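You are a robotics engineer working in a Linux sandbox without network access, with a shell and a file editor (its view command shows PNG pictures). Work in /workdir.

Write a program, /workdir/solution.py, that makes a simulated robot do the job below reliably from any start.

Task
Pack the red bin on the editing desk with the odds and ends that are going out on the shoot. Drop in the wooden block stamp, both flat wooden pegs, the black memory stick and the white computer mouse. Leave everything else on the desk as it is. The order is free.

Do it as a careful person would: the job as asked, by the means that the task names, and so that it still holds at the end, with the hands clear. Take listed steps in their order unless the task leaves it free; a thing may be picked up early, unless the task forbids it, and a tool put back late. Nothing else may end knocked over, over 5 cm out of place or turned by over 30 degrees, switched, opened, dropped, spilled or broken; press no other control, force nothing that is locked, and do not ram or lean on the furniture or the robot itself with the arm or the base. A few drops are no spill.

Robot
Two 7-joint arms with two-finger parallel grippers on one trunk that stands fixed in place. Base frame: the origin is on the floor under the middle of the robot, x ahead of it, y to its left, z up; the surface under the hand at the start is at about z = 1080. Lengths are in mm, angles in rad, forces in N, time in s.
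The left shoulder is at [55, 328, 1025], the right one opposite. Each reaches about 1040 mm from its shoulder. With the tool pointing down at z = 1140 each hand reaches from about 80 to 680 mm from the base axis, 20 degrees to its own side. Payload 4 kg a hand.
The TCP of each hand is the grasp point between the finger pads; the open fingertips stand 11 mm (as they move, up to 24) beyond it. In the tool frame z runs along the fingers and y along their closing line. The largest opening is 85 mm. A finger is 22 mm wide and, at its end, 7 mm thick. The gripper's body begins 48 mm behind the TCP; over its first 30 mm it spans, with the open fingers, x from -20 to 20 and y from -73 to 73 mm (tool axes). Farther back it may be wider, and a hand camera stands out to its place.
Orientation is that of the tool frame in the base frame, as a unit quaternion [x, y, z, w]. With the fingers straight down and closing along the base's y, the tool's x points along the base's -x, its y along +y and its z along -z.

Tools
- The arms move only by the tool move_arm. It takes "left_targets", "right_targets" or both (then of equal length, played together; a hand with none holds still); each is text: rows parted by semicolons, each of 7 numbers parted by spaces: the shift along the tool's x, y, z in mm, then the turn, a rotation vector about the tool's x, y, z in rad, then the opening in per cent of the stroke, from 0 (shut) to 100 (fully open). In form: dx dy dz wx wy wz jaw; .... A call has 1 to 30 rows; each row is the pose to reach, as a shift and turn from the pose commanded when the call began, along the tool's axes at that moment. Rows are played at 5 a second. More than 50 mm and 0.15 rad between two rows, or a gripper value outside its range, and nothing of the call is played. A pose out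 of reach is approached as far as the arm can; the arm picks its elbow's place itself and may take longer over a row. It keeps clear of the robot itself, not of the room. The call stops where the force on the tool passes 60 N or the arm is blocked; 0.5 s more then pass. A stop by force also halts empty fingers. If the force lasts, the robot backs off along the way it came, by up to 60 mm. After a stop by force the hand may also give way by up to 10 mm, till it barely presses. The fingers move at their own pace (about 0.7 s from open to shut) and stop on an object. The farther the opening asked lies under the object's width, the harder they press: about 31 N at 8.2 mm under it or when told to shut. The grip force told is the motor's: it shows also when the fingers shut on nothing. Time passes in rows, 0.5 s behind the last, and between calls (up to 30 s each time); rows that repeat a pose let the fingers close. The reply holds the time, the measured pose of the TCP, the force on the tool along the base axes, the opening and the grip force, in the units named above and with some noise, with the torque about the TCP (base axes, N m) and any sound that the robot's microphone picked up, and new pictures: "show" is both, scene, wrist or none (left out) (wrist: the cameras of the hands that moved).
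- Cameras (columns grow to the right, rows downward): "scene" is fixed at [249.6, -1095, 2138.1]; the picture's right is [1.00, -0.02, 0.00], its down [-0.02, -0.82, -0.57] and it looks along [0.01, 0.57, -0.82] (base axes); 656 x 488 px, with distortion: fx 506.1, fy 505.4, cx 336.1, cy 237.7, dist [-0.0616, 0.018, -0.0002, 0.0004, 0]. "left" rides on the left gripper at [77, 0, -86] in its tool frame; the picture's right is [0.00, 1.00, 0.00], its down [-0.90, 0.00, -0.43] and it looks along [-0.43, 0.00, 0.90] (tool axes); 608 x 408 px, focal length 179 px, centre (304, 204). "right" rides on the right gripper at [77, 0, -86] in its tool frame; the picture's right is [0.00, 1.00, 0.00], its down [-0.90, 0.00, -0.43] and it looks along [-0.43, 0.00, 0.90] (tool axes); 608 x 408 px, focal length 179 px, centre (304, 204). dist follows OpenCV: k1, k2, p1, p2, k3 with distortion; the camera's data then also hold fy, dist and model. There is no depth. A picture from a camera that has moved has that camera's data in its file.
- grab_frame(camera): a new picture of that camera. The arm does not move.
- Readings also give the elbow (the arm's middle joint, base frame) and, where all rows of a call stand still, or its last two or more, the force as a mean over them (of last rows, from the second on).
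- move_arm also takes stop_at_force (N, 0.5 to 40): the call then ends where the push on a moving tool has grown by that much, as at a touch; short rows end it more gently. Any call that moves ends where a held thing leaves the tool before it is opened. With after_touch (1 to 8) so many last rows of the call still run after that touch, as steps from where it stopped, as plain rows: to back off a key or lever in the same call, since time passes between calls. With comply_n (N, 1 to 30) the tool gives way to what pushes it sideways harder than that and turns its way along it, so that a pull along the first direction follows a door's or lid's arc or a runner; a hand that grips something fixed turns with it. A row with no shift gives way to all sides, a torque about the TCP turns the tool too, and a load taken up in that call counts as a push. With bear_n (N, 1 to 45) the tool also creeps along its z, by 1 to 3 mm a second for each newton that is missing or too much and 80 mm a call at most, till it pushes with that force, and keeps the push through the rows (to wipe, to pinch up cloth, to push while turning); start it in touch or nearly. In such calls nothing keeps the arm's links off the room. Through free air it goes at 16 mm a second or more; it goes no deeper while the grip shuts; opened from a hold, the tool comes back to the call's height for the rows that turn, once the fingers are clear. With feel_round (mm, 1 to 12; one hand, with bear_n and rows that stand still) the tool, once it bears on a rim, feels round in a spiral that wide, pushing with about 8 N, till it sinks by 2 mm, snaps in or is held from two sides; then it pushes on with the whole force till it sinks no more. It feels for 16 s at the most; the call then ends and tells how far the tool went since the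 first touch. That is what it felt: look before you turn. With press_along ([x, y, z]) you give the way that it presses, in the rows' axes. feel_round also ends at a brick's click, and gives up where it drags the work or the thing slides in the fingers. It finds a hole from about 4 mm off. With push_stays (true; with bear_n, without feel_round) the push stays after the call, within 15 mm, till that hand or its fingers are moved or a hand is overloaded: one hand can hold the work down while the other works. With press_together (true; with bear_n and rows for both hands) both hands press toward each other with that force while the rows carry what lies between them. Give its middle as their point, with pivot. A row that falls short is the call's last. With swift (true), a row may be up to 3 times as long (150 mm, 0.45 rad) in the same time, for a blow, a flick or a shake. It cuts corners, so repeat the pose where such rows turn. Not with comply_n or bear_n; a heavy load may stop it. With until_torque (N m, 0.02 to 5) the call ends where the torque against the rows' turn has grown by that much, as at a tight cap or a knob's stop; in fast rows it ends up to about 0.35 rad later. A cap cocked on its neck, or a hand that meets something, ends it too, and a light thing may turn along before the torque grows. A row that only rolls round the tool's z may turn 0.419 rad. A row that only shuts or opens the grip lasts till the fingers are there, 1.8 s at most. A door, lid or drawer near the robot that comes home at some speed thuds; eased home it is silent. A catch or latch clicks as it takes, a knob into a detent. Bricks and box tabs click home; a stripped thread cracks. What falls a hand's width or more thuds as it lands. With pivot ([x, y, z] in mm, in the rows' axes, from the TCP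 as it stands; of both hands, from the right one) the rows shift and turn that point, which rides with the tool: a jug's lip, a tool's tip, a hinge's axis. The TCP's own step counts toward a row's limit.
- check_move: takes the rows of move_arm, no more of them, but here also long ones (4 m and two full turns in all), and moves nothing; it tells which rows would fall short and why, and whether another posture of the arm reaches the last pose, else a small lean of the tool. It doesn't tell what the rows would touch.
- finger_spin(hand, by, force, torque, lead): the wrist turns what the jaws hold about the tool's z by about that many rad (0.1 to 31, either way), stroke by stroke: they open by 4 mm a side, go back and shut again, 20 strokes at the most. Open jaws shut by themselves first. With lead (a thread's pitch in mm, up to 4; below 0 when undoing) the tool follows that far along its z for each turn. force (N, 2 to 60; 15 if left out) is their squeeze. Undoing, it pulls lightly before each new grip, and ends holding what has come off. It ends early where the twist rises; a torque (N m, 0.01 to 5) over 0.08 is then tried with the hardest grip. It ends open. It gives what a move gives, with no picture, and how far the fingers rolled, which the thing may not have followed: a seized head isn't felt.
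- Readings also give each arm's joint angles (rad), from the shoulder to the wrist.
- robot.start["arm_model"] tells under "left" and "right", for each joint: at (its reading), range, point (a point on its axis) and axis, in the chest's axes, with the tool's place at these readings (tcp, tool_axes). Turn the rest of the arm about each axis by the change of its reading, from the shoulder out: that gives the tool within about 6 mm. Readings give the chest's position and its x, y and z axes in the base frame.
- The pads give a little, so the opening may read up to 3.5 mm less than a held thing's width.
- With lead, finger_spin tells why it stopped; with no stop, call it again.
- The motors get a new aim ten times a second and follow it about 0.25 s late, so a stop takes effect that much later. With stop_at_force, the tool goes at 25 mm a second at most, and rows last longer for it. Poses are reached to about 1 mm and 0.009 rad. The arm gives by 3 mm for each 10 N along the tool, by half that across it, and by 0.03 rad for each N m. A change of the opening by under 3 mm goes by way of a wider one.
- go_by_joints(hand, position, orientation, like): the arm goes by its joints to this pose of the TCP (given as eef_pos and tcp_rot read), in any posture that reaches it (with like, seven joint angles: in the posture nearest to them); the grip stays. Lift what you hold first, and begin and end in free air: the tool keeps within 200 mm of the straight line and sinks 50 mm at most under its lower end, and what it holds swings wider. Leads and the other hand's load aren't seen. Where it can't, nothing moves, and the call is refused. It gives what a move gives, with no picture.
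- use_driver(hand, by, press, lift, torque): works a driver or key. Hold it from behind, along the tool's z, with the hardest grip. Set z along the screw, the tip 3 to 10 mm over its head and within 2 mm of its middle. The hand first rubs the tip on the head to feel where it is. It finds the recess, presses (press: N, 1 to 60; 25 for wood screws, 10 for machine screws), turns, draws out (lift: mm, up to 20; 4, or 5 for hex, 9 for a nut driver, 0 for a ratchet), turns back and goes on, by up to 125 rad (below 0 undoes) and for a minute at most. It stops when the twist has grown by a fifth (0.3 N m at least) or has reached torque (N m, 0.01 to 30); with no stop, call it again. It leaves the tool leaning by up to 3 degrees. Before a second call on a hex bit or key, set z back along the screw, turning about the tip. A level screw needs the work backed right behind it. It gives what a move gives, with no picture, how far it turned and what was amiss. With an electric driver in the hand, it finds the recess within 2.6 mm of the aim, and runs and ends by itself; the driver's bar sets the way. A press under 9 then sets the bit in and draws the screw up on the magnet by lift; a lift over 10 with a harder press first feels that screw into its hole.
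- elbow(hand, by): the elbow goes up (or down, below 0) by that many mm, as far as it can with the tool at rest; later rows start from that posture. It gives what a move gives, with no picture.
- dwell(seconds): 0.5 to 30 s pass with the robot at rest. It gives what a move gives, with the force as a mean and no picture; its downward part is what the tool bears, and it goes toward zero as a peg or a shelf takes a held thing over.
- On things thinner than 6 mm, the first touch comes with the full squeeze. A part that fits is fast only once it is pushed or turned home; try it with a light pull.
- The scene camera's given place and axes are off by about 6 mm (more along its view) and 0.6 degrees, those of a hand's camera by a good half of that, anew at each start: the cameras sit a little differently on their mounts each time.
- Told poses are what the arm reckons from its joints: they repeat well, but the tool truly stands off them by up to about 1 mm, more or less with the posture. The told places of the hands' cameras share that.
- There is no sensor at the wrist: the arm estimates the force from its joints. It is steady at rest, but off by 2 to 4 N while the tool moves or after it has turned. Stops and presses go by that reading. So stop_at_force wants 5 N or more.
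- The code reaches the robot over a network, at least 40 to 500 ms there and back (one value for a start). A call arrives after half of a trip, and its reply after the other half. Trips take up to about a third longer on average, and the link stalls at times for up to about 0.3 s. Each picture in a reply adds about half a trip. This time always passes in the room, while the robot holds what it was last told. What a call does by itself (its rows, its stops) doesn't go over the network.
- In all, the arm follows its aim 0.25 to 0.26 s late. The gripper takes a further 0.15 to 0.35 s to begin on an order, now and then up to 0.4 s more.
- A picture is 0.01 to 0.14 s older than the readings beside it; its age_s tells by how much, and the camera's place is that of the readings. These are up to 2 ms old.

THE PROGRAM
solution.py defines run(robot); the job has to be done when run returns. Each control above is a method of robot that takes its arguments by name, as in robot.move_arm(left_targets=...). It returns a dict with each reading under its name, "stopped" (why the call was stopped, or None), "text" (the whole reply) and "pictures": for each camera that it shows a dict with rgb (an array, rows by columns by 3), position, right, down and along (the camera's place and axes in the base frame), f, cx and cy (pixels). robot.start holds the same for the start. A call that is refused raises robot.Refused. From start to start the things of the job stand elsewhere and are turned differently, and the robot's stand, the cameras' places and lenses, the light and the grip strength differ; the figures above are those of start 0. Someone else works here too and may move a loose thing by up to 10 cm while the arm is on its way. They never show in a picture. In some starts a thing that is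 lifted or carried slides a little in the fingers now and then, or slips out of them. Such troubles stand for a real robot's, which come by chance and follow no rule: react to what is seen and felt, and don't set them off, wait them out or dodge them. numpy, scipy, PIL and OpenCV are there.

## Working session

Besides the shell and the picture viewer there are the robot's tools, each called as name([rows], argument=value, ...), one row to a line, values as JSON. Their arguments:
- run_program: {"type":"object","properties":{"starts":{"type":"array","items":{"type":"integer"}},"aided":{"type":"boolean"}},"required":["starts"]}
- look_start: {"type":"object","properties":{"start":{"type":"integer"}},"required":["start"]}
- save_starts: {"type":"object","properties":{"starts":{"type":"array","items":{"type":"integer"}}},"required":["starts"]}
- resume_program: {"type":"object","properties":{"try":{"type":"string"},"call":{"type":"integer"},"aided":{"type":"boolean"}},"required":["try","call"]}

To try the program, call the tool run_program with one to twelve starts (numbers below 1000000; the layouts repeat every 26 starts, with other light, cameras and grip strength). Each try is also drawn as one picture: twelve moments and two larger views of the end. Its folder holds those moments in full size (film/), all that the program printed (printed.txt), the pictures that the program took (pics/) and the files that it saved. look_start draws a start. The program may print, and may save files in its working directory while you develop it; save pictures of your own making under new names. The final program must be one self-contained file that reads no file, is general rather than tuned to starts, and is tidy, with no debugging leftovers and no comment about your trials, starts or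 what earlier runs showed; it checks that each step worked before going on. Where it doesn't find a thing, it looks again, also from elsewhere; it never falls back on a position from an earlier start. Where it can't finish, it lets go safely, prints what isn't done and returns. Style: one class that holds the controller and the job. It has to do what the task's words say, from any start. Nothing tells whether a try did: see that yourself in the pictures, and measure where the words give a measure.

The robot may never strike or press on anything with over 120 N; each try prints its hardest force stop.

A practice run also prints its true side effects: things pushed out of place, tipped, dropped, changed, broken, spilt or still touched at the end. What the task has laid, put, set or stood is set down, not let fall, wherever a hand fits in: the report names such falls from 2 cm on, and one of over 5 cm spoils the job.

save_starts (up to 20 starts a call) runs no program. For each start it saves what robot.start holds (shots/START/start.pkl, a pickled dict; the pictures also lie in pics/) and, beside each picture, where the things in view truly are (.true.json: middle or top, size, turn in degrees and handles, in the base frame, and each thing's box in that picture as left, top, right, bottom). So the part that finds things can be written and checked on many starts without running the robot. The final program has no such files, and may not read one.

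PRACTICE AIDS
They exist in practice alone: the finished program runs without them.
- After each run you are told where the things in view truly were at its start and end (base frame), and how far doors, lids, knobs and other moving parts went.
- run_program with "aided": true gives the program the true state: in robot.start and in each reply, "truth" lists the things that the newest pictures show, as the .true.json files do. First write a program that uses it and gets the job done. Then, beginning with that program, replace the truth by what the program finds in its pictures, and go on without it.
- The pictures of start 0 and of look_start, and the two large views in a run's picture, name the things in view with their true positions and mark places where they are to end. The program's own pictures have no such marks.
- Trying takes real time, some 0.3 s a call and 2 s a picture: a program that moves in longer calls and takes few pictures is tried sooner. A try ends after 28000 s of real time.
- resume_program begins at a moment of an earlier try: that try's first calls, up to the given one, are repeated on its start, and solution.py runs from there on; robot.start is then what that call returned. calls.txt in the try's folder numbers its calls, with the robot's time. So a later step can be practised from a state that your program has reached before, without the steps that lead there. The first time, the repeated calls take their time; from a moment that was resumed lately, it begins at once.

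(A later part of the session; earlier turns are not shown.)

View /workdir/v/a.png

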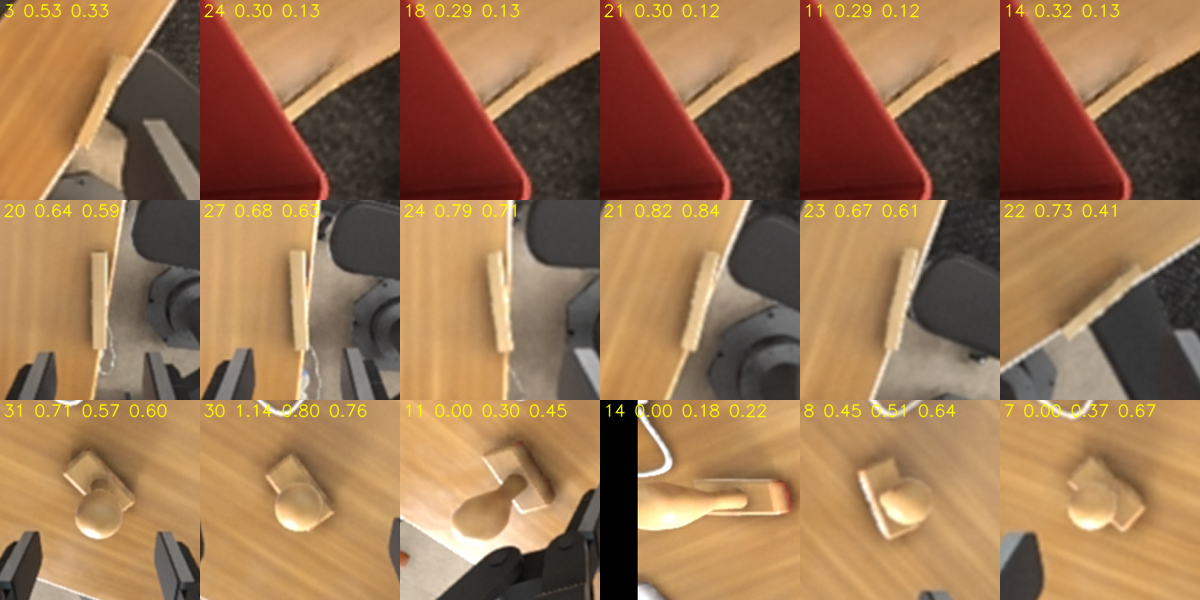

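```bash
cd /workdir && ls && cat mk.sh && wc -l dev/p*.py && cat dev/p0_head.py dev/p1_geom.py dev/p2_cam.py
```

```text
data.py
deskf.py
dev
dev_old1
dev_old2
ed.py
lg.py
mk.sh
mont.py
pics
runs
shots
sol.py
solution.py
start0
summ.py
t_arm.py
t_bin.py
t_cal.py
t_crop.py
t_crop2.py
t_crop3.py
t_det.py
t_edge.py
t_ev.py
t_fp.py
t_fp2.py
t_grip.py
t_hull.py
t_ly.py
t_map.py
t_mask.py
t_moves.py
t_mug.py
t_plan.py
t_show.py
t_side.py
t_surv.py
t_sw.py
t_unf.py
t_x.py
v
#!/bin/sh
cd /workdir; cat dev/p[0-9]*.py > sol.py; cat sol.py $@ > solution.py
   88 dev/p0_head.py
   61 dev/p1_geom.py
  227 dev/p2_cam.py
  194 dev/p3_find.py
  282 dev/p4_plan.py
  128 dev/p5_move.py
  241 dev/p6_job.py
 1221 total
"""Packs the stamp, both pegs, the black memory stick and the mouse into the red bin.

Lengths are in mm and places in the base frame. A hand pose is six numbers: the TCP,
the lean of the tool from straight down (a level rotation vector) and its spin.
"""
import itertools
from collections import Counter, namedtuple
from types import SimpleNamespace as Record

import cv2
import numpy as np
from scipy import ndimage, optimize
from scipy.spatial.transform import Rotation

DESK = 1080.0
SHELF_DEPTH, LOW_STRIP = 470.0, 130.0
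BIN_HALF, BIN_HEIGHT, BIN_WALL, BIN_FLOOR, BIN_CORNER, BIN_TAPER = 150.0, 140.0, 7.0, 4.0, 8.0, 3.5
UPPER_ARM, FOREARM, HAND, ELBOW_DRIFT = 421.0, 314.5, 309.5, 40.0
STROKE, REACH = 85.0, 920.0
MOST_LEAN, MOST_ROLL = 1.0, 2.7
MARGIN, HOVER, LAST_STEP, TIP_GAP = 28.0, 90.0, 16.0, 1.5
PADS = 12
LIKELY, SURE, PLAIN = 0.52, 0.64, 0.88
ATTEMPTS, SEARCHES, MOST_MISSES = 40, 2, 4
UP = np.array([0.0, 0.0, 1.0])

# In the desk's axes (along its front edge from the bin, and into it): where to look from, and what to map.
STATIONS = [(400, 70), (230, 90), (210, 230), (0, 170), (-210, 200), (-350, 190), (-450, 70), (-240, 50)]
MAP_LOW, MAP_HIGH, MAP_STEP = np.array([-900, -20]), np.array([800, 560]), 10

# The cells of the bin's floor, in its own axes.
FLOOR_STEP = 2
FLOOR = np.moveaxis(np.mgrid[-136:137:FLOOR_STEP, -136:137:FLOOR_STEP], 0, -1)

# A way to grip. opening: that of the jaws coming in. width: that of the thing between them. twist, tilt,
# shift: how far the grip may stray from square, level and centred. turn: the hand's yaw from the thing's.
# aside: the grip's place on the thing's y axis.
Style = namedtuple("Style", "opening width twist tilt shift cost turn aside", defaults=(0.0, 0.0, 0.0))

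# What is matched in pictures. half, level: its half axes and height. edge: how much its edges count beside
# its colour. colour, step: the map that shows it and its contrast there. aside: its place on the y axis.
# neck: the length of the neck that a round part runs out into.
Part = namedtuple("Part", "round half level edge colour step aside neck", defaults=(0.0, 0.0))

# A way that a thing may lie. size: the box round it. level: the height of the grip. gain: evens out
# the kinds' scores. tip: how far from level it may be set down.
Kind = namedtuple("Kind", "name size level gain tip parts styles")
ACROSS = np.pi / 2
KINDS = [
    Kind("stamp", (64, 34, 78), 61, 1.5, 0.06,
         [Part(True, (15.5, 15.5, 16), 61, 1.0, "pale", 0.1), Part(False, (31, 16, 7), 10, 0.75, "pale", 0.1)],
         [Style(62, 31, 1.6, 0.2, 0)]),
    Kind("stamp", (64, 80, 32), 16, 1.45, 0.1,
         [Part(False, (31, 2.5, 16), 16, 0.0, "rubber", 0.2, -37), Part(True, (15, 16, 15), 16, 0.5, "pale", 0.08, 22, 27)],
         [Style(58, 31, 0.5, 0.12, 0, 0, ACROSS, 21), Style(85, 62, 0.2, 0.06, 0, 2, ACROSS, -29)]),
    Kind("peg", (74, 10, 13), 7, 1.0, 0.25,
         [Part(False, (37, 4.6, 4), 7, 0.55, "pale", 0.15)],
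         [Style(40, 10, 0.4, 0.14, 18), Style(56, 10, 0.8, 0.1, 8, 0.5), Style(85, 74, 0.05, 0.04, 0, 8, ACROSS)]),
    Kind("stick", (68, 18, 9), 4, 1.05, 0.25,
         [Part(False, (19.5, 8.5, 4), 4, 0.55, "dark", 0.3)],
         [Style(46, 18, 0.4, 0.08, 6), Style(62, 18, 0.75, 0.06, 3, 0.5), Style(85, 55, 0.15, 0.03, 0, 5, ACROSS)]),
    Kind("stick", (68, 9, 18), 9, 0.9, 0.25,
         [Part(False, (19.5, 4.3, 8.5), 9, 0.55, "dark", 0.3)],
         [Style(40, 9, 0.4, 0.14, 6), Style(56, 9, 0.75, 0.1, 3, 0.5), Style(85, 55, 0.15, 0.03, 0, 5, ACROSS)]),
    Kind("mouse", (112, 62, 29), 12, 1.0, 0.12,
         [Part(True, (56, 31, 15), 12, 0.55, "white", 0.25)],
         [Style(85, 60, 0.25, 0.08, 4)]),
]


class BinPacker:
    """The controller of one arm, its sight and the job."""

    def __init__(self, robot):
        self.robot = robot
        self.state = robot.start
        self.random = np.random.default_rng(0)
        self.hand = self.shoulder = self.ahead = self.roll_sign = None
        self.opening = STROKE
        self.load = np.zeros((0, 4))
        self.mount_error = np.zeros(6)
        self.wood_tone = np.array([0.35, 0.7, 6.0])
        self.bin = self.desk_axes = self.desk_origin = self.clutter = None
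        self.through, self.shown, self.foreign, self.flat = 0, 0, 0, False
        self.covered = np.zeros(FLOOR.shape[:2], bool)
        self.missing = ["stamp", "peg", "peg", "stick", "mouse"]
        self.things, self.packed, self.misses, self.losses = [], [], [], []

    # ------------------------------------------------------------------ geometry

    @staticmethod
    def unit(vectors):
        return vectors / np.maximum(np.linalg.norm(vectors, axis=-1, keepdims=True), 1e-9)

    @staticmethod
    def flat_axes(yaw):
        """Rows: the level direction of this yaw, and the one to its left."""
        return np.array([[np.cos(yaw), np.sin(yaw)], [-np.sin(yaw), np.cos(yaw)]])

    @staticmethod
    def at_height(places, height):
        places = np.asarray(places, float)
        return np.concatenate([places, np.broadcast_to(height, places.shape[:-1])[..., None]], -1)

    @staticmethod
    def tool_axes(poses):
        """The tool's axes (columns) at these poses."""
        flat = poses.reshape(-1, 6)
        lean = Rotation.from_rotvec(flat[:, 3:6] * [1, 1, 0])
        spin = Rotation.from_rotvec(flat[:, 3:6] * [0, 0, 1])
        return ((lean * spin).as_matrix() * [1, -1, -1]).reshape(poses.shape[:-1] + (3, 3))

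    def lean_of(self, direction):
        """The lean that turns the tool from straight down into this direction."""
        angle = np.arccos(np.clip(-direction[..., 2:], -1, 1))
        return self.unit(np.cross(-UP, direction))[..., :2] * angle

    def poses_of(self, axes, rough):
        """The poses at the origin that have these tool axes, their spins within half a turn of `rough`."""
        lean = self.lean_of(axes[..., 2])
        side = Rotation.from_rotvec(self.at_height(-lean, 0)).apply(np.array(axes[..., 0]))
        spin = rough + self.wrap(np.arctan2(side[..., 1], side[..., 0]) - rough)
        return np.concatenate([0 * side, self.at_height(lean, spin)], -1)

    @staticmethod
    def tip_length(opening):
        """How far the fingertips stand beyond the TCP."""
        return np.interp(opening, [0, 26, 43, 60, 85], [24.0, 23.5, 22.0, 18.5, 11.0])

    def finger_balls(self, opening):
        """Balls (x, y, z, radius in tool axes) that cover the fingers; the pads come first."""
        tip, half, part = self.tip_length(opening), opening / 2, opening / STROKE
        pads = [(x, half + 4, tip - back, 4.0) for back in (4, 13) for x in (-7, 0, 7)]
        pads += [(x, half + 6, tip - back, 6.5) for back in (23, 34) for x in (-5, 5)]
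        outer = np.linspace((half + 22, tip - 47), (55 + 8 * part, -63 - 24 * part), 5)
        inner = np.linspace((half + 6, tip - 45), (13, -76), 4)
        links = [(x, y, z, 9.5) for y, z in outer for x in (-6, 6)]
        links += [(x, y, z, 8.5) for y, z in inner for x in (-11, 0, 11)]
        one = np.array(pads + links)
        return np.stack([one, one * [1, -1, 1, 1]], 1).reshape(-1, 4)

    def hand_balls(self, opening):
        """Balls that cover the fingers, the gripper's body, the cameras and the wrist."""
        body = [(0, 0, -68, 22), (0, -20, -80, 23), (0, 20, -80, 23)]
        body += [(0, 0, -back, 40) for back in range(115, 290, 28)] + [(0, 0, -HAND, 56)]
        body += [(-42, y, z, 15) for y in (-6, 6) for z in (-95, -112)]
        body += [(82, 0, -99, 22), (52, 0, -112, 12)] + [(60, y, -157, 26) for y in (-24, 0, 24)]
        return np.vstack([self.finger_balls(opening), body])

    # ------------------------------------------------------------------ pictures

    def make_view(self, picture, opening=None):
        """A picture with its camera model; `opening` marks a hand camera and masks the fingers."""
        rgb = np.ascontiguousarray(picture["rgb"]).astype(np.float32)
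        view = Record(rgb=rgb, eye=np.array(picture["position"], float), on_hand=opening is not None,
                      axes=np.array([picture[k] for k in ("right", "down", "along")], float),
                      focal=np.array([picture["f"], picture.get("fy", picture["f"])], float),
                      centre=np.array([picture["cx"], picture["cy"]], float) - 0.5,
                      dist=np.array(picture.get("dist", np.zeros(5)), float))
        clear = np.ones(rgb.shape[:2], np.uint8)
        if view.on_hand:
            view = self.remounted(view, self.mount_error)
            mount = np.array([[0, 1, 0], [-0.903, 0, -0.43], [-0.43, 0, 0.903]])
            balls = np.vstack([self.finger_balls(opening), self.load])
            balls[:, :3] = view.eye + (balls[:, :3] - [77, 0, -86]) @ mount.T @ view.axes
            self.blot(view, clear, balls)
            clear[int(view.centre[1] + 0.84 * view.focal[1]):] = 0
        view.clear = clear > 0
        red, green, blue = np.moveaxis(cv2.GaussianBlur(rgb, (0, 0), 0.8) + 4, -1, 0)
        view.tone = np.log(np.stack([red / green, green / blue, red + green + blue], -1))
        view.red = (red - green > 0.36 * red) & (green - blue < 0.3 * (red - green)) & view.clear
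        return view

    def blot(self, view, mask, balls):
        """Clears the mask where these balls (x, y, z, radius) cover the picture."""
        for *middle, radius in balls:
            seen = view.axes @ (middle - view.eye)
            if seen[2] > 0.3 * np.linalg.norm(seen):
                pixel = view.centre + view.focal * seen[:2] / seen[2]
                size = view.focal[0] * (radius + 4) * np.linalg.norm(seen) / seen[2] ** 2
                cv2.circle(mask, tuple(int(v) for v in pixel), int(size), 0, -1)

    @staticmethod
    def remounted(view, error):
        """The view with its camera shifted (mm) and turned (mrad) in its own axes."""
        turn = Rotation.from_rotvec(error[3:] / 1000).as_matrix()
        return Record(**{**vars(view), "eye": view.eye + error[:3] @ view.axes, "axes": turn @ view.axes})

    @staticmethod
    def project(view, points):
        """Pixels of points in the base frame; far outside for points that the camera can't see."""
        seen = (points - view.eye) @ view.axes.T
        ideal = seen[..., :2] / np.maximum(seen[..., 2:], 1e-3)
        square = np.minimum((ideal ** 2).sum(-1, keepdims=True), 2.0)
        pixels = ideal * (1 + view.dist[0] * square + view.dist[1] * square ** 2) * view.focal
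        return np.where(seen[..., 2:] > 1, np.clip(pixels + view.centre, -9, 9999), -9)

    @staticmethod
    def back_project(view, pixels, height):
        """Where the rays through these pixels meet the level plane at this height."""
        bent = ideal = (np.asarray(pixels, float) - view.centre) / view.focal
        for _ in range(3):
            square = (ideal ** 2).sum(-1, keepdims=True)
            ideal = bent / (1 + view.dist[0] * square + view.dist[1] * square ** 2)
        rays = ideal @ view.axes[:2] + view.axes[2]
        slope = rays[..., :2] / np.minimum(rays[..., 2:], -1e-3)
        return view.eye[:2] + slope * (np.asarray(height, float)[..., None] - view.eye[2])

    def sample(self, view, image, points):
        """The image's values at the pixels of these points, 0 outside the picture."""
        pixels = self.project(view, points).astype(np.float32)
        count = pixels.size // 2
        table = np.resize(pixels, (-(-count // 1024), 1024, 2))
        values = cv2.remap(np.asarray(image, np.float32), table, None, cv2.INTER_LINEAR)
        return values.reshape((-1,) + image.shape[2:])[:count].reshape(points.shape[:-1] + image.shape[2:])

    # ------------------------------------------------------------------ the bin and the desk

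    def bin_outline(self, places, pose):
        """Level distance of places from the bin's outer wall, below 0 inside."""
        beyond = np.abs((places - pose[:2]) @ self.flat_axes(pose[2]).T) - (BIN_HALF - BIN_CORNER)
        outside = np.linalg.norm(np.maximum(beyond, 0), axis=-1)
        return outside + np.minimum(beyond.max(-1), 0) - BIN_CORNER

    def fit_bin(self, views):
        """The pose (x, y, yaw) whose box best explains the outline of the red area, or None."""
        rays, middles = [], []
        heights = DESK + np.linspace(2, BIN_HEIGHT - 2.5, 18)
        for view in views:
            mask = cv2.morphologyEx(view.red.astype(np.uint8), cv2.MORPH_OPEN, np.ones((3, 3)))
            count, labels, stats, _ = cv2.connectedComponentsWithStats(mask)
            if count < 2 or stats[1:, 4].max() < 1500:
                continue
            parts = np.flatnonzero(stats[:, 4] > 0.15 * stats[1:, 4].max())[1:]
            mask = ndimage.binary_fill_holes(np.isin(labels, parts))
            rim = mask & ~ndimage.binary_erosion(mask) & ndimage.binary_erosion(view.clear, iterations=3)
            pixels = np.argwhere(rim)[:, ::-1]
            rays.append(self.back_project(view, pixels[::1 + len(pixels) // 200, None], heights))
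            inner = self.back_project(view, np.argwhere(mask)[::50, ::-1], DESK + BIN_HEIGHT / 2)
            middles.append(np.median(inner, 0))
        if sum(len(part) for part in rays) < 40:
            return None
        rays = np.concatenate(rays)

        def misses(pose):
            return (self.bin_outline(rays, pose) + np.linspace(BIN_TAPER, 0.8, len(heights))).min(1)

        def cost(pose, scale):
            miss = misses(pose) / scale
            moved = 0 if self.bin is None else np.linalg.norm(pose[:2] - self.bin[:2])
            return (np.mean(np.where(miss > 0, np.log1p(miss ** 2), miss ** 2 / (1 + miss ** 2)))
                    + 0.005 * np.log1p((moved / 10) ** 2) * 30 / scale)

        guesses = [(*np.median(middles, 0), yaw) for yaw in (0, 0.5, 1.0)]
        fits = []
        for pose in guesses + ([] if self.bin is None else [self.bin]):
            for scale in (30, 8, 2.5):
                corners = np.vstack([np.zeros(3), np.diag([1, 1, 0.006])]) * scale + pose
                found = optimize.minimize(cost, pose, (scale,), "Nelder-Mead",
                                          options=dict(initial_simplex=corners, xatol=0.1, fatol=1e-4))
                pose = found.x
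            fits.append((found.fun, tuple(pose)))
        pose = np.array(min(fits)[1])
        if self.bin is not None:
            pose[2] = self.bin[2] + self.wrap(4 * (pose[2] - self.bin[2])) / 4
        return pose if np.mean(np.abs(misses(pose)) < 6) > 0.25 else None

    def mark_colours(self, view):
        """Adds colour maps that are relative to the desk's wood, as this view shows it round the bin."""
        ground = self.at_height(self.bin[:2] + np.mgrid[-520:520:8, -520:520:8].reshape(2, -1).T, DESK)
        tone = self.sample(view, view.tone, ground)[self.sample(view, view.clear & ~view.red, ground) > 0.99]
        warm = tone[(tone[:, 0] > 0.12) & (tone[:, 0] < 0.7) & (tone[:, 1] > 0.35)]
        if len(warm) > 150:
            self.wood_tone = np.median(warm[warm[:, 1] >= np.percentile(warm[:, 1], 30)], 0)
        usual = self.wood_tone
        off = view.tone - usual
        redness = off[..., 0] - 0.3 * off[..., 1]
        view.wood = ((np.abs(redness) < 0.12) & (off[..., 1] > -0.3 * usual[1]) & (off[..., 1] < 0.45)
                     & (off[..., 2] > -0.9) & view.clear)
        wood = np.exp([usual[0], 0, -usual[1]])
        wood *= np.exp(usual[2]) / wood.sum()
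        red, green, blue = np.moveaxis(cv2.GaussianBlur(view.rgb, (0, 0), 0.6) + 4, -1, 0)
        warmth = (red - blue) / (wood[0] - wood[2])
        faded = np.clip((0.52 - warmth * wood[0] / red) / 0.2, 0, 1)
        maps = dict(pale=(np.maximum(np.log(green / wood[1]) - 0.9 * faded, -1.0),
                          (faded < 0.5) & (off[..., 0] < 0.2) & (off[..., 1] < 0.25) & (off[..., 2] > -0.45)),
                    dark=(-np.minimum(red / wood[0], 0.9),
                          (off[..., 2] < -0.3) & (warmth < 0.3) & (view.tone[..., 0] > -0.16)),
                    white=(np.minimum(blue / wood[0], 1.0), (blue > 0.55 * wood[0]) & (faded > 0.5)),
                    rubber=(np.clip(redness, 0, 0.6), redness > 0.16))
        mat = (off[..., 2] < -0.45) & (warmth < 0.2)
        pixels = np.dstack(np.meshgrid(*(np.arange(1.5, size, 4) for size in red.shape[::-1])))[:, :, None]
        rays = self.back_project(view, pixels, DESK + np.linspace(0, BIN_HEIGHT, 8))
        beside = cv2.resize(self.bin_outline(rays, self.bin).min(-1), red.shape[::-1])
        over_bin = self.bin_outline(view.eye[:2], self.bin) < -BIN_WALL
        box = view.red & (beside < 6) | (beside < 0) & (faded > 0.5) & ~over_bin
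        view.desk = view.clear & (beside > 8)
        view.bare = view.wood & (off[..., 2] > -0.5) & (off[..., 1] < 0.2)
        view.foreign = (off[..., 2] < -0.65) | (faded > 0.5) | (off[..., 1] > 0.3)
        view.maps = {name: np.dstack([*pair, view.clear, box, view.wood | mat & (name != "dark")])
                     .astype(np.float32) for name, pair in maps.items()}
        light = np.log(0.3 * green + 0.7 * blue + 8)
        square = (cv2.Scharr(light, -1, 1, 0) + 1j * cv2.Scharr(light, -1, 0, 1)) ** 2
        grain = np.percentile(np.abs(square)[view.clear], 33)
        tensor = cv2.GaussianBlur(np.dstack([square.real, square.imag, np.abs(square)]), (0, 0), 0.9)
        view.edges = tensor[..., :2] / (tensor[..., 2:] + 3 * grain + 0.5)

    def find_desk_edge(self, views):
        """Sets the desk's axes (along it, into it) and its origin on the front edge before the bin."""
        toward = np.arctan2(*(self.bin[:2] - self.shoulder[:2])[::-1])
        places = self.bin[:2] + np.mgrid[-700:700:4, -700:700:4].reshape(2, -1).T
        ground = self.at_height(places, DESK)
        wood = sum(self.sample(view, view.wood, ground) for view in views)
        seen = sum(self.sample(view, view.clear & ~view.red, ground) for view in views)
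        places, share = places[seen > 0.5] - self.bin[:2], wood[seen > 0.5] / seen[seen > 0.5]
        lines = []
        for yaw in toward + np.radians(np.arange(-70, 70, 0.5)):
            depth = places @ self.flat_axes(yaw)[0]
            rows = np.histogram(depth, np.arange(-480, -40, 4), weights=share - 0.5)[0]
            step = np.convolve(rows, [1] * 8 + [-1] * 8, "valid")
            lines.append((step.max(), yaw, 4 * step.argmax() - 448))
        _, facing, offset = max(lines)
        self.desk_axes = self.flat_axes(facing - np.pi / 2)
        self.desk_origin = self.bin[:2] + offset * self.desk_axes[1]

    def on_desk(self, places):
        return (places[..., :2] - self.desk_origin) @ self.desk_axes.T

    def from_desk(self, places):
        return np.asarray(places, float) @ self.desk_axes + self.desk_origin

    def desk_grid(self, low, high, step):
        """The places of a grid in the desk's axes: its rows go into the desk, its columns along it."""
        along, deep = np.meshgrid(np.arange(low[0], high[0], step), np.arange(low[1], high[1], step))
        return self.from_desk(np.stack([along, deep], -1))

    def calibrate(self, views):
        """Finds how the hand camera truly sits, from marks on the desk that several views share."""
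        step, low = 1.5, np.array([-700, 10])
        ground = self.at_height(self.desk_grid(low, (750, 520), step), DESK)
        maps, pairs = [], []
        for view in views:
            light = self.sample(view, view.tone[..., 2], ground)
            usable = self.sample(view, view.clear & ~view.red, ground) > 0.99
            usable &= np.linalg.norm(ground[..., :2] - view.eye[:2], axis=-1) < 1.3 * (view.eye[2] - DESK)
            detail = 128 + 120 * np.tanh(4 * (light - cv2.GaussianBlur(light, (0, 0), 5)))
            maps.append((view, detail.astype(np.uint8), cv2.erode(usable.astype(np.uint8), np.ones((21, 21)))))
        for (one, first, usable), (other, second, also) in itertools.combinations(maps, 2):
            marks = cv2.goodFeaturesToTrack(first, 120, 0.01, 10, mask=usable & also, blockSize=9)
            if marks is None:
                continue
            moved = cv2.calcOpticalFlowPyrLK(first, second, marks, None, winSize=(21, 21), maxLevel=1)[0]
            back = cv2.calcOpticalFlowPyrLK(second, first, moved, None, winSize=(21, 21), maxLevel=1)[0]
            good = (np.linalg.norm(back - marks, axis=-1) < 0.3) & (np.linalg.norm(moved - marks, axis=-1) < 10)
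            ends = [self.at_height(self.from_desk(low + step * cells[good]), DESK) for cells in (marks, moved)]
            pairs.append((one, self.project(one, ends[0]), other, self.project(other, ends[1])))

        def misses(error):
            parts = []
            for one, here, other, there in pairs:
                one, other = self.remounted(one, error), self.remounted(other, error)
                place = self.back_project(one, here, DESK)
                miss = place - self.back_project(other, there, DESK)
                parallax = self.unit((one.eye[:2] - place) / (one.eye[2] - DESK)
                                     - (other.eye[:2] - place) / (other.eye[2] - DESK))
                parts += [0.6 * (miss * parallax).sum(-1), (miss * parallax[:, ::-1] * [1, -1]).sum(-1)]
            return np.concatenate(parts + [np.zeros(1)])

        error = np.zeros(6)
        for scale in (3.0, 1.0, 0.4):
            error = optimize.minimize(
                lambda e: np.log1p((misses(e) / scale) ** 2).sum() + 2 * ((e / [3, 3, 3, 6, 6, 6]) ** 2).sum(),
                error, method="BFGS", options=dict(gtol=0.05, maxiter=25)).x
        self.mount_error = self.mount_error + error
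        return [self.remounted(view, error) for view in views]
```

```bash
cd /workdir && cat dev/p3_find.py
```

```text
    # ------------------------------------------------------------------ the things

    @staticmethod
    def outline(part, slope):
        """Points (complex, in the part's axes) on its outline as seen along `slope`, just within it
        on its upper side, and their normals. They come in four groups: each end and each side."""
        a, b, c = part.half
        if part.round:
            normals = np.exp(1j * np.pi / 12 * (np.arange(24) - 2.5))
            down = np.clip(-1.4 * normals.imag - 0.4, 0, 1) * (part.neck > 0)
            normals = np.where(down > 0, 0.96 * np.sign(normals.real) - 0.27j, normals)
            rise = c * (normals * slope.conj()).real
            points = a * a * normals.real + 1j * b * b * normals.imag + c * rise * slope
            points *= (1 - 0.52 * down) / np.sqrt((a * normals.real) ** 2 + (b * normals.imag) ** 2 + rise ** 2)
            return points - 1j * part.neck * down, 0.65 * points - 1j * part.neck * down, normals
        spread = np.linspace(-1, 1, 6)
        points = np.concatenate([a + 0.3j * b * spread, 0.85 * a * spread + 1j * b])
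        points, normals = np.concatenate([points, -points]), np.repeat([1, 1j, -1, -1j], 6)
        return points + c * slope * np.sign((normals * slope.conj()).real), points + c * slope, normals

    def match(self, view, part, poses):
        """How well (up to 1) the view shows the part at poses (x, y, yaw); nan where it is hidden."""
        middle, turn = poses[:, :1] + 1j * poses[:, 1:2], np.exp(1j * poses[:, 2:])
        height = view.eye[2] - DESK - part.level
        slope = (middle - complex(*view.eye[:2])) / height
        outer, inner, normals = self.outline(part, slope / turn)
        gap = np.clip(1.7 * height * np.hypot(np.abs(slope), 1) / view.focal[0], 2.2, 4.2)
        probes = [inner - gap * normals, outer + gap * normals, outer + 13 * normals, outer, outer + 1j * normals]
        probes = middle + turn * np.stack(probes)
        probes = self.at_height(np.stack([probes.real, probes.imag], -1), DESK + part.level)
        inside, outside, around = self.sample(view, view.maps[part.colour], probes[:3])
        shown = (inside[..., 2] > 0.99) & (outside[..., 2] > 0.99) & (inside[..., 3] < 0.5)
        count = np.maximum(shown.sum(-1), 1)
        tangent = self.unit(self.project(view, probes[4]) - self.project(view, probes[3])) @ [1, -1j]
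        sharp = -(self.sample(view, view.edges, probes[3]) @ [1, 1j] * tangent ** 2).real
        contrast = np.tanh((inside[..., 0] - outside[..., 0]) / part.step)
        marks = part.edge * np.minimum(1.5 * sharp, 1) + (1 - part.edge) * contrast
        groups = np.where(shown, marks, 0.45).reshape(len(poses), 4, 6).mean(-1)
        coloured = (inside[..., 1] * shown).sum(-1) / count
        bare = ((around[..., 3] + around[..., 4] + 0.5 - 0.5 * around[..., 2]) * shown).sum(-1) / count
        score = 0.7 * groups.mean(-1) + 0.3 * groups.min(-1)
        score *= np.minimum(coloured / 0.55, 1) * np.minimum(bare / 0.6, 1)
        return np.where((shown.mean(-1) > 0.55) & (np.abs(slope[:, 0]) < 1.8), score, np.nan)

    def joint_match(self, views, part, poses):
        """The mean match of the views that show these poses; slanting views count less."""
        scores = np.array([self.match(view, part, poses) for view in views])
        rays = self.unit(np.array([view.eye for view in views]) - [*poses[0, :2], DESK + part.level])
        weights = np.isfinite(scores) * rays[:, 2:] ** 5
        scores = np.nan_to_num(scores).clip(0)
        weights *= 0.3 + scores
        return (scores * weights).sum(0) / (weights.sum(0) + 0.04)

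    def seeds(self, view, part):
        """The poses on the desk that look most like the part in one view."""
        step = max(part.half[1] / 5, 3.0)
        centre = self.on_desk(view.eye)
        low, high = np.maximum(centre - 600, [-900, -12]), np.minimum(centre + 600, [900, SHELF_DEPTH])
        if np.any(high - low < 4 * step):
            return []
        top = part.level if part.round else part.level + part.half[2]
        ground = self.at_height(self.desk_grid(low, high, step), DESK + top)
        colour, fits, clear, _, bare = np.moveaxis(self.sample(view, view.maps[part.colour], ground), -1, 0)
        core, around, bare = (cv2.GaussianBlur(image, (0, 0), share * max(part.half[1], 4) / step)
                              for image, share in ((colour, 0.3), (colour, 1.8), (bare, 3.0)))
        if part.edge < 0.6:
            appeal = (core - around - 0.3 * part.step) * (fits > 0.5)
        else:
            edges = np.linalg.norm(self.sample(view, view.edges, ground), axis=-1)
            appeal = (cv2.GaussianBlur(edges, (0, 0), 3.5) - 0.2) * (cv2.blur(fits, (7, 7)) > 0.6)
        ground = ground[..., :2]
        likely = (appeal > 0) & (clear > 0.5) & (bare > 0.2) & (self.bin_outline(ground, self.bin) > 0)
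        likely &= np.linalg.norm(ground - view.eye[:2], axis=-1) < 1.8 * (view.eye[2] - DESK - part.level)
        places = ground[likely & (np.linalg.norm(ground - self.shoulder[:2], axis=-1) < REACH)]
        if not len(places):
            return []
        yaws = np.linspace(0, np.pi, int(1 + min(5 * part.half[0] / part.half[1] - 5, 23)), endpoint=False)
        poses = np.column_stack([np.repeat(places, len(yaws), 0), np.tile(yaws, len(places))])
        spine = np.linspace(-1, 1, 7) * (part.half[0] - part.half[1]) * np.exp(1j * poses[:, 2:])
        spine = self.on_desk(poses[:, None, :2] + np.stack([spine.real, spine.imag], -1))
        along = ndimage.map_coordinates(appeal, ((spine - low) / step).T[::-1], order=1)
        poses = poses[np.argsort(-np.sort(along, axis=0)[1:4].sum(0))[:3000]]
        scores = np.nan_to_num(self.match(view, part, poses))
        found = []
        while len(found) < 4 and scores.max() > 0.3:
            found.append(poses[scores.argmax()])
            scores[np.linalg.norm(poses[:, :2] - found[-1][:2], axis=-1) < 25] = 0
        return found

    def credit(self, kind, place):
        """A factor on the score: near where such a thing was lost, it may lie in an odd way and match less well."""
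        near = [name == kind.name and np.linalg.norm(place - spot) < 250 for name, spot in self.losses]
        return 1.15 if any(near) else 1.0

    def detect(self, views, kind):
        """The things of this kind that the views show on the desk, the likeliest first."""
        found, fitted = [], []
        first = kind.parts[0]
        steps = np.mgrid[-1:2, -1:2, -1:2].reshape(3, -1).T * [1, 1, 1 / first.half[0]]
        for pose in [pose for view in views for pose in self.seeds(view, first)]:
            if any(np.linalg.norm(pose[:2] - place) < 8 for place in fitted):
                continue
            showing = [view for view in views if np.isfinite(self.match(view, first, pose[None])[0])]
            for spread in (3.0, 1.5, 1.0, 0.6, 0.3):
                scores = self.joint_match(showing, first, pose + spread * steps)
                pose = pose + spread * steps[scores.argmax()]
            yaws, scores = pose[2:], scores.max(keepdims=True)
            if len(kind.parts) > 1:
                second = kind.parts[1]
                turns = np.arange(0, 180, 5) if first.round else np.add.outer([0, 180], np.arange(-6, 7, 2))
                yaws = pose[2] + np.radians(turns.ravel())
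                places = pose[:2] + (second.aside - first.aside) * self.flat_axes(yaws)[1].T
                scores = scores ** 0.5 * self.joint_match(showing, second, np.column_stack([places, yaws])) ** 0.5
            yaw, score = yaws[scores.argmax()], kind.gain * self.credit(kind, pose[:2]) * scores.max()
            place = pose[:2] - first.aside * self.flat_axes(yaw)[1]
            found.append(Record(kind=kind, place=place, yaw=yaw, score=score))
            if score > PLAIN:
                fitted.append(pose[:2])
        return self.distinct([thing for thing in found if self.on_desk(thing.place)[1] > -10])

    def gone(self, thing, views):
        """Whether the views that have a good sight of the thing's place show that it isn't there."""
        part = thing.kind.parts[0]
        pose = np.array([[*(thing.place + part.aside * self.flat_axes(thing.yaw)[1]), thing.yaw]])
        sights = [view for view in views if np.hypot(*(view.eye[:2] - thing.place)) < 190]
        scores = np.array([self.match(view, part, pose) for view in sights])
        return np.isfinite(scores).any() and np.nanmax(scores) < 0.3

    def overlap(self, one, other):
        return min(self.box_distance(np.array([*a.place, DESK]), b) for a, b in ((one, other), (other, one))) < 3

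    def distinct(self, things):
        """The things, the likeliest first, without those that lie where a likelier one does."""
        kept = []
        for thing in sorted(things, key=lambda thing: -thing.score):
            if not any(self.overlap(thing, other) for other in kept):
                kept.append(thing)
        return kept

    def sure_things(self):
        return [thing for thing in self.things if thing.score > SURE]

    def forget(self, thing):
        self.things = [other for other in self.things if other is not thing]

    def update(self, views):
        """Brings the things on the desk and the map up to date; gives the things that these views show."""
        seen = self.distinct([thing for kind in KINDS if kind.name in self.missing
                              for thing in self.detect(views, kind) if thing.score > LIKELY])
        for thing in self.things:
            if self.gone(thing, views):
                thing.score = min(thing.score, LIKELY)
            if any(other.kind is thing.kind and self.overlap(thing, other)
                   and other.score + 0.15 > min(thing.score, PLAIN) for other in seen):
                self.forget(thing)
        self.things = self.distinct(seen + self.things)
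        self.map_clutter(views)
        return seen

    def map_clutter(self, views):
        """Maps what else stands on the desk: where no view shows bare wood, as high as none sees through."""
        ground = self.desk_grid(MAP_LOW, MAP_HIGH, MAP_STEP)
        levels = np.arange(0, 400, MAP_STEP)[:, None, None]
        cells = self.at_height(np.broadcast_to(ground, levels.shape[:1] + ground.shape), DESK + levels)
        for view in views:
            bare = ndimage.binary_erosion(view.bare).astype(np.uint8)
            for thing in self.sure_things():
                self.blot(view, bare, self.thing_balls(thing))
            self.through += self.sample(view, bare, cells) > 0.5
            self.shown += self.sample(view, view.desk, cells[0])
            self.foreign += self.sample(view, ndimage.binary_dilation(view.foreign) & view.desk, cells[0])
        depth = self.on_desk(ground)[..., 1]
        standing = (self.through[0] == 0) & (self.foreign > 0.55 * self.shown + 0.1) & (depth > 15)
        standing &= self.bin_outline(ground, self.bin) > 15
        open_air = ndimage.minimum_filter1d(self.through > 0, 3, axis=0, origin=-1)
        open_air |= levels > np.where(depth < LOW_STRIP, 20, 220)
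        patches = ndimage.label(ndimage.binary_opening(standing, iterations=2))[0]
        for thing in self.sure_things():
            apart = self.box_distance(cells[0], thing)
            self.flat |= apart < 14
            under = patches[apart < 0].max(initial=0)
            if thing.kind.name == "mouse" and under:
                self.flat |= ndimage.binary_dilation(patches == under, iterations=3) & (apart < 260)
        heights = MAP_STEP * open_air.argmax(0) * standing * np.logical_not(self.flat)
        unseen = (levels < ndimage.grey_dilation(heights, 5)) & (levels > 50) & (self.through == 0)
        solid = (levels < heights) | unseen | (depth > SHELF_DEPTH) & (levels < 260)
        self.clutter = MAP_STEP * (ndimage.distance_transform_edt(~solid) - 0.5)

    def clutter_distance(self, points):
        along, deep = np.moveaxis(self.on_desk(points) - MAP_LOW, -1, 0)
        index = np.stack([points[..., 2] - DESK, deep, along]) / MAP_STEP
        distance = ndimage.map_coordinates(self.clutter, index, order=1, mode="nearest")
        return np.where(deep < 0, np.hypot(distance, deep), distance)
```

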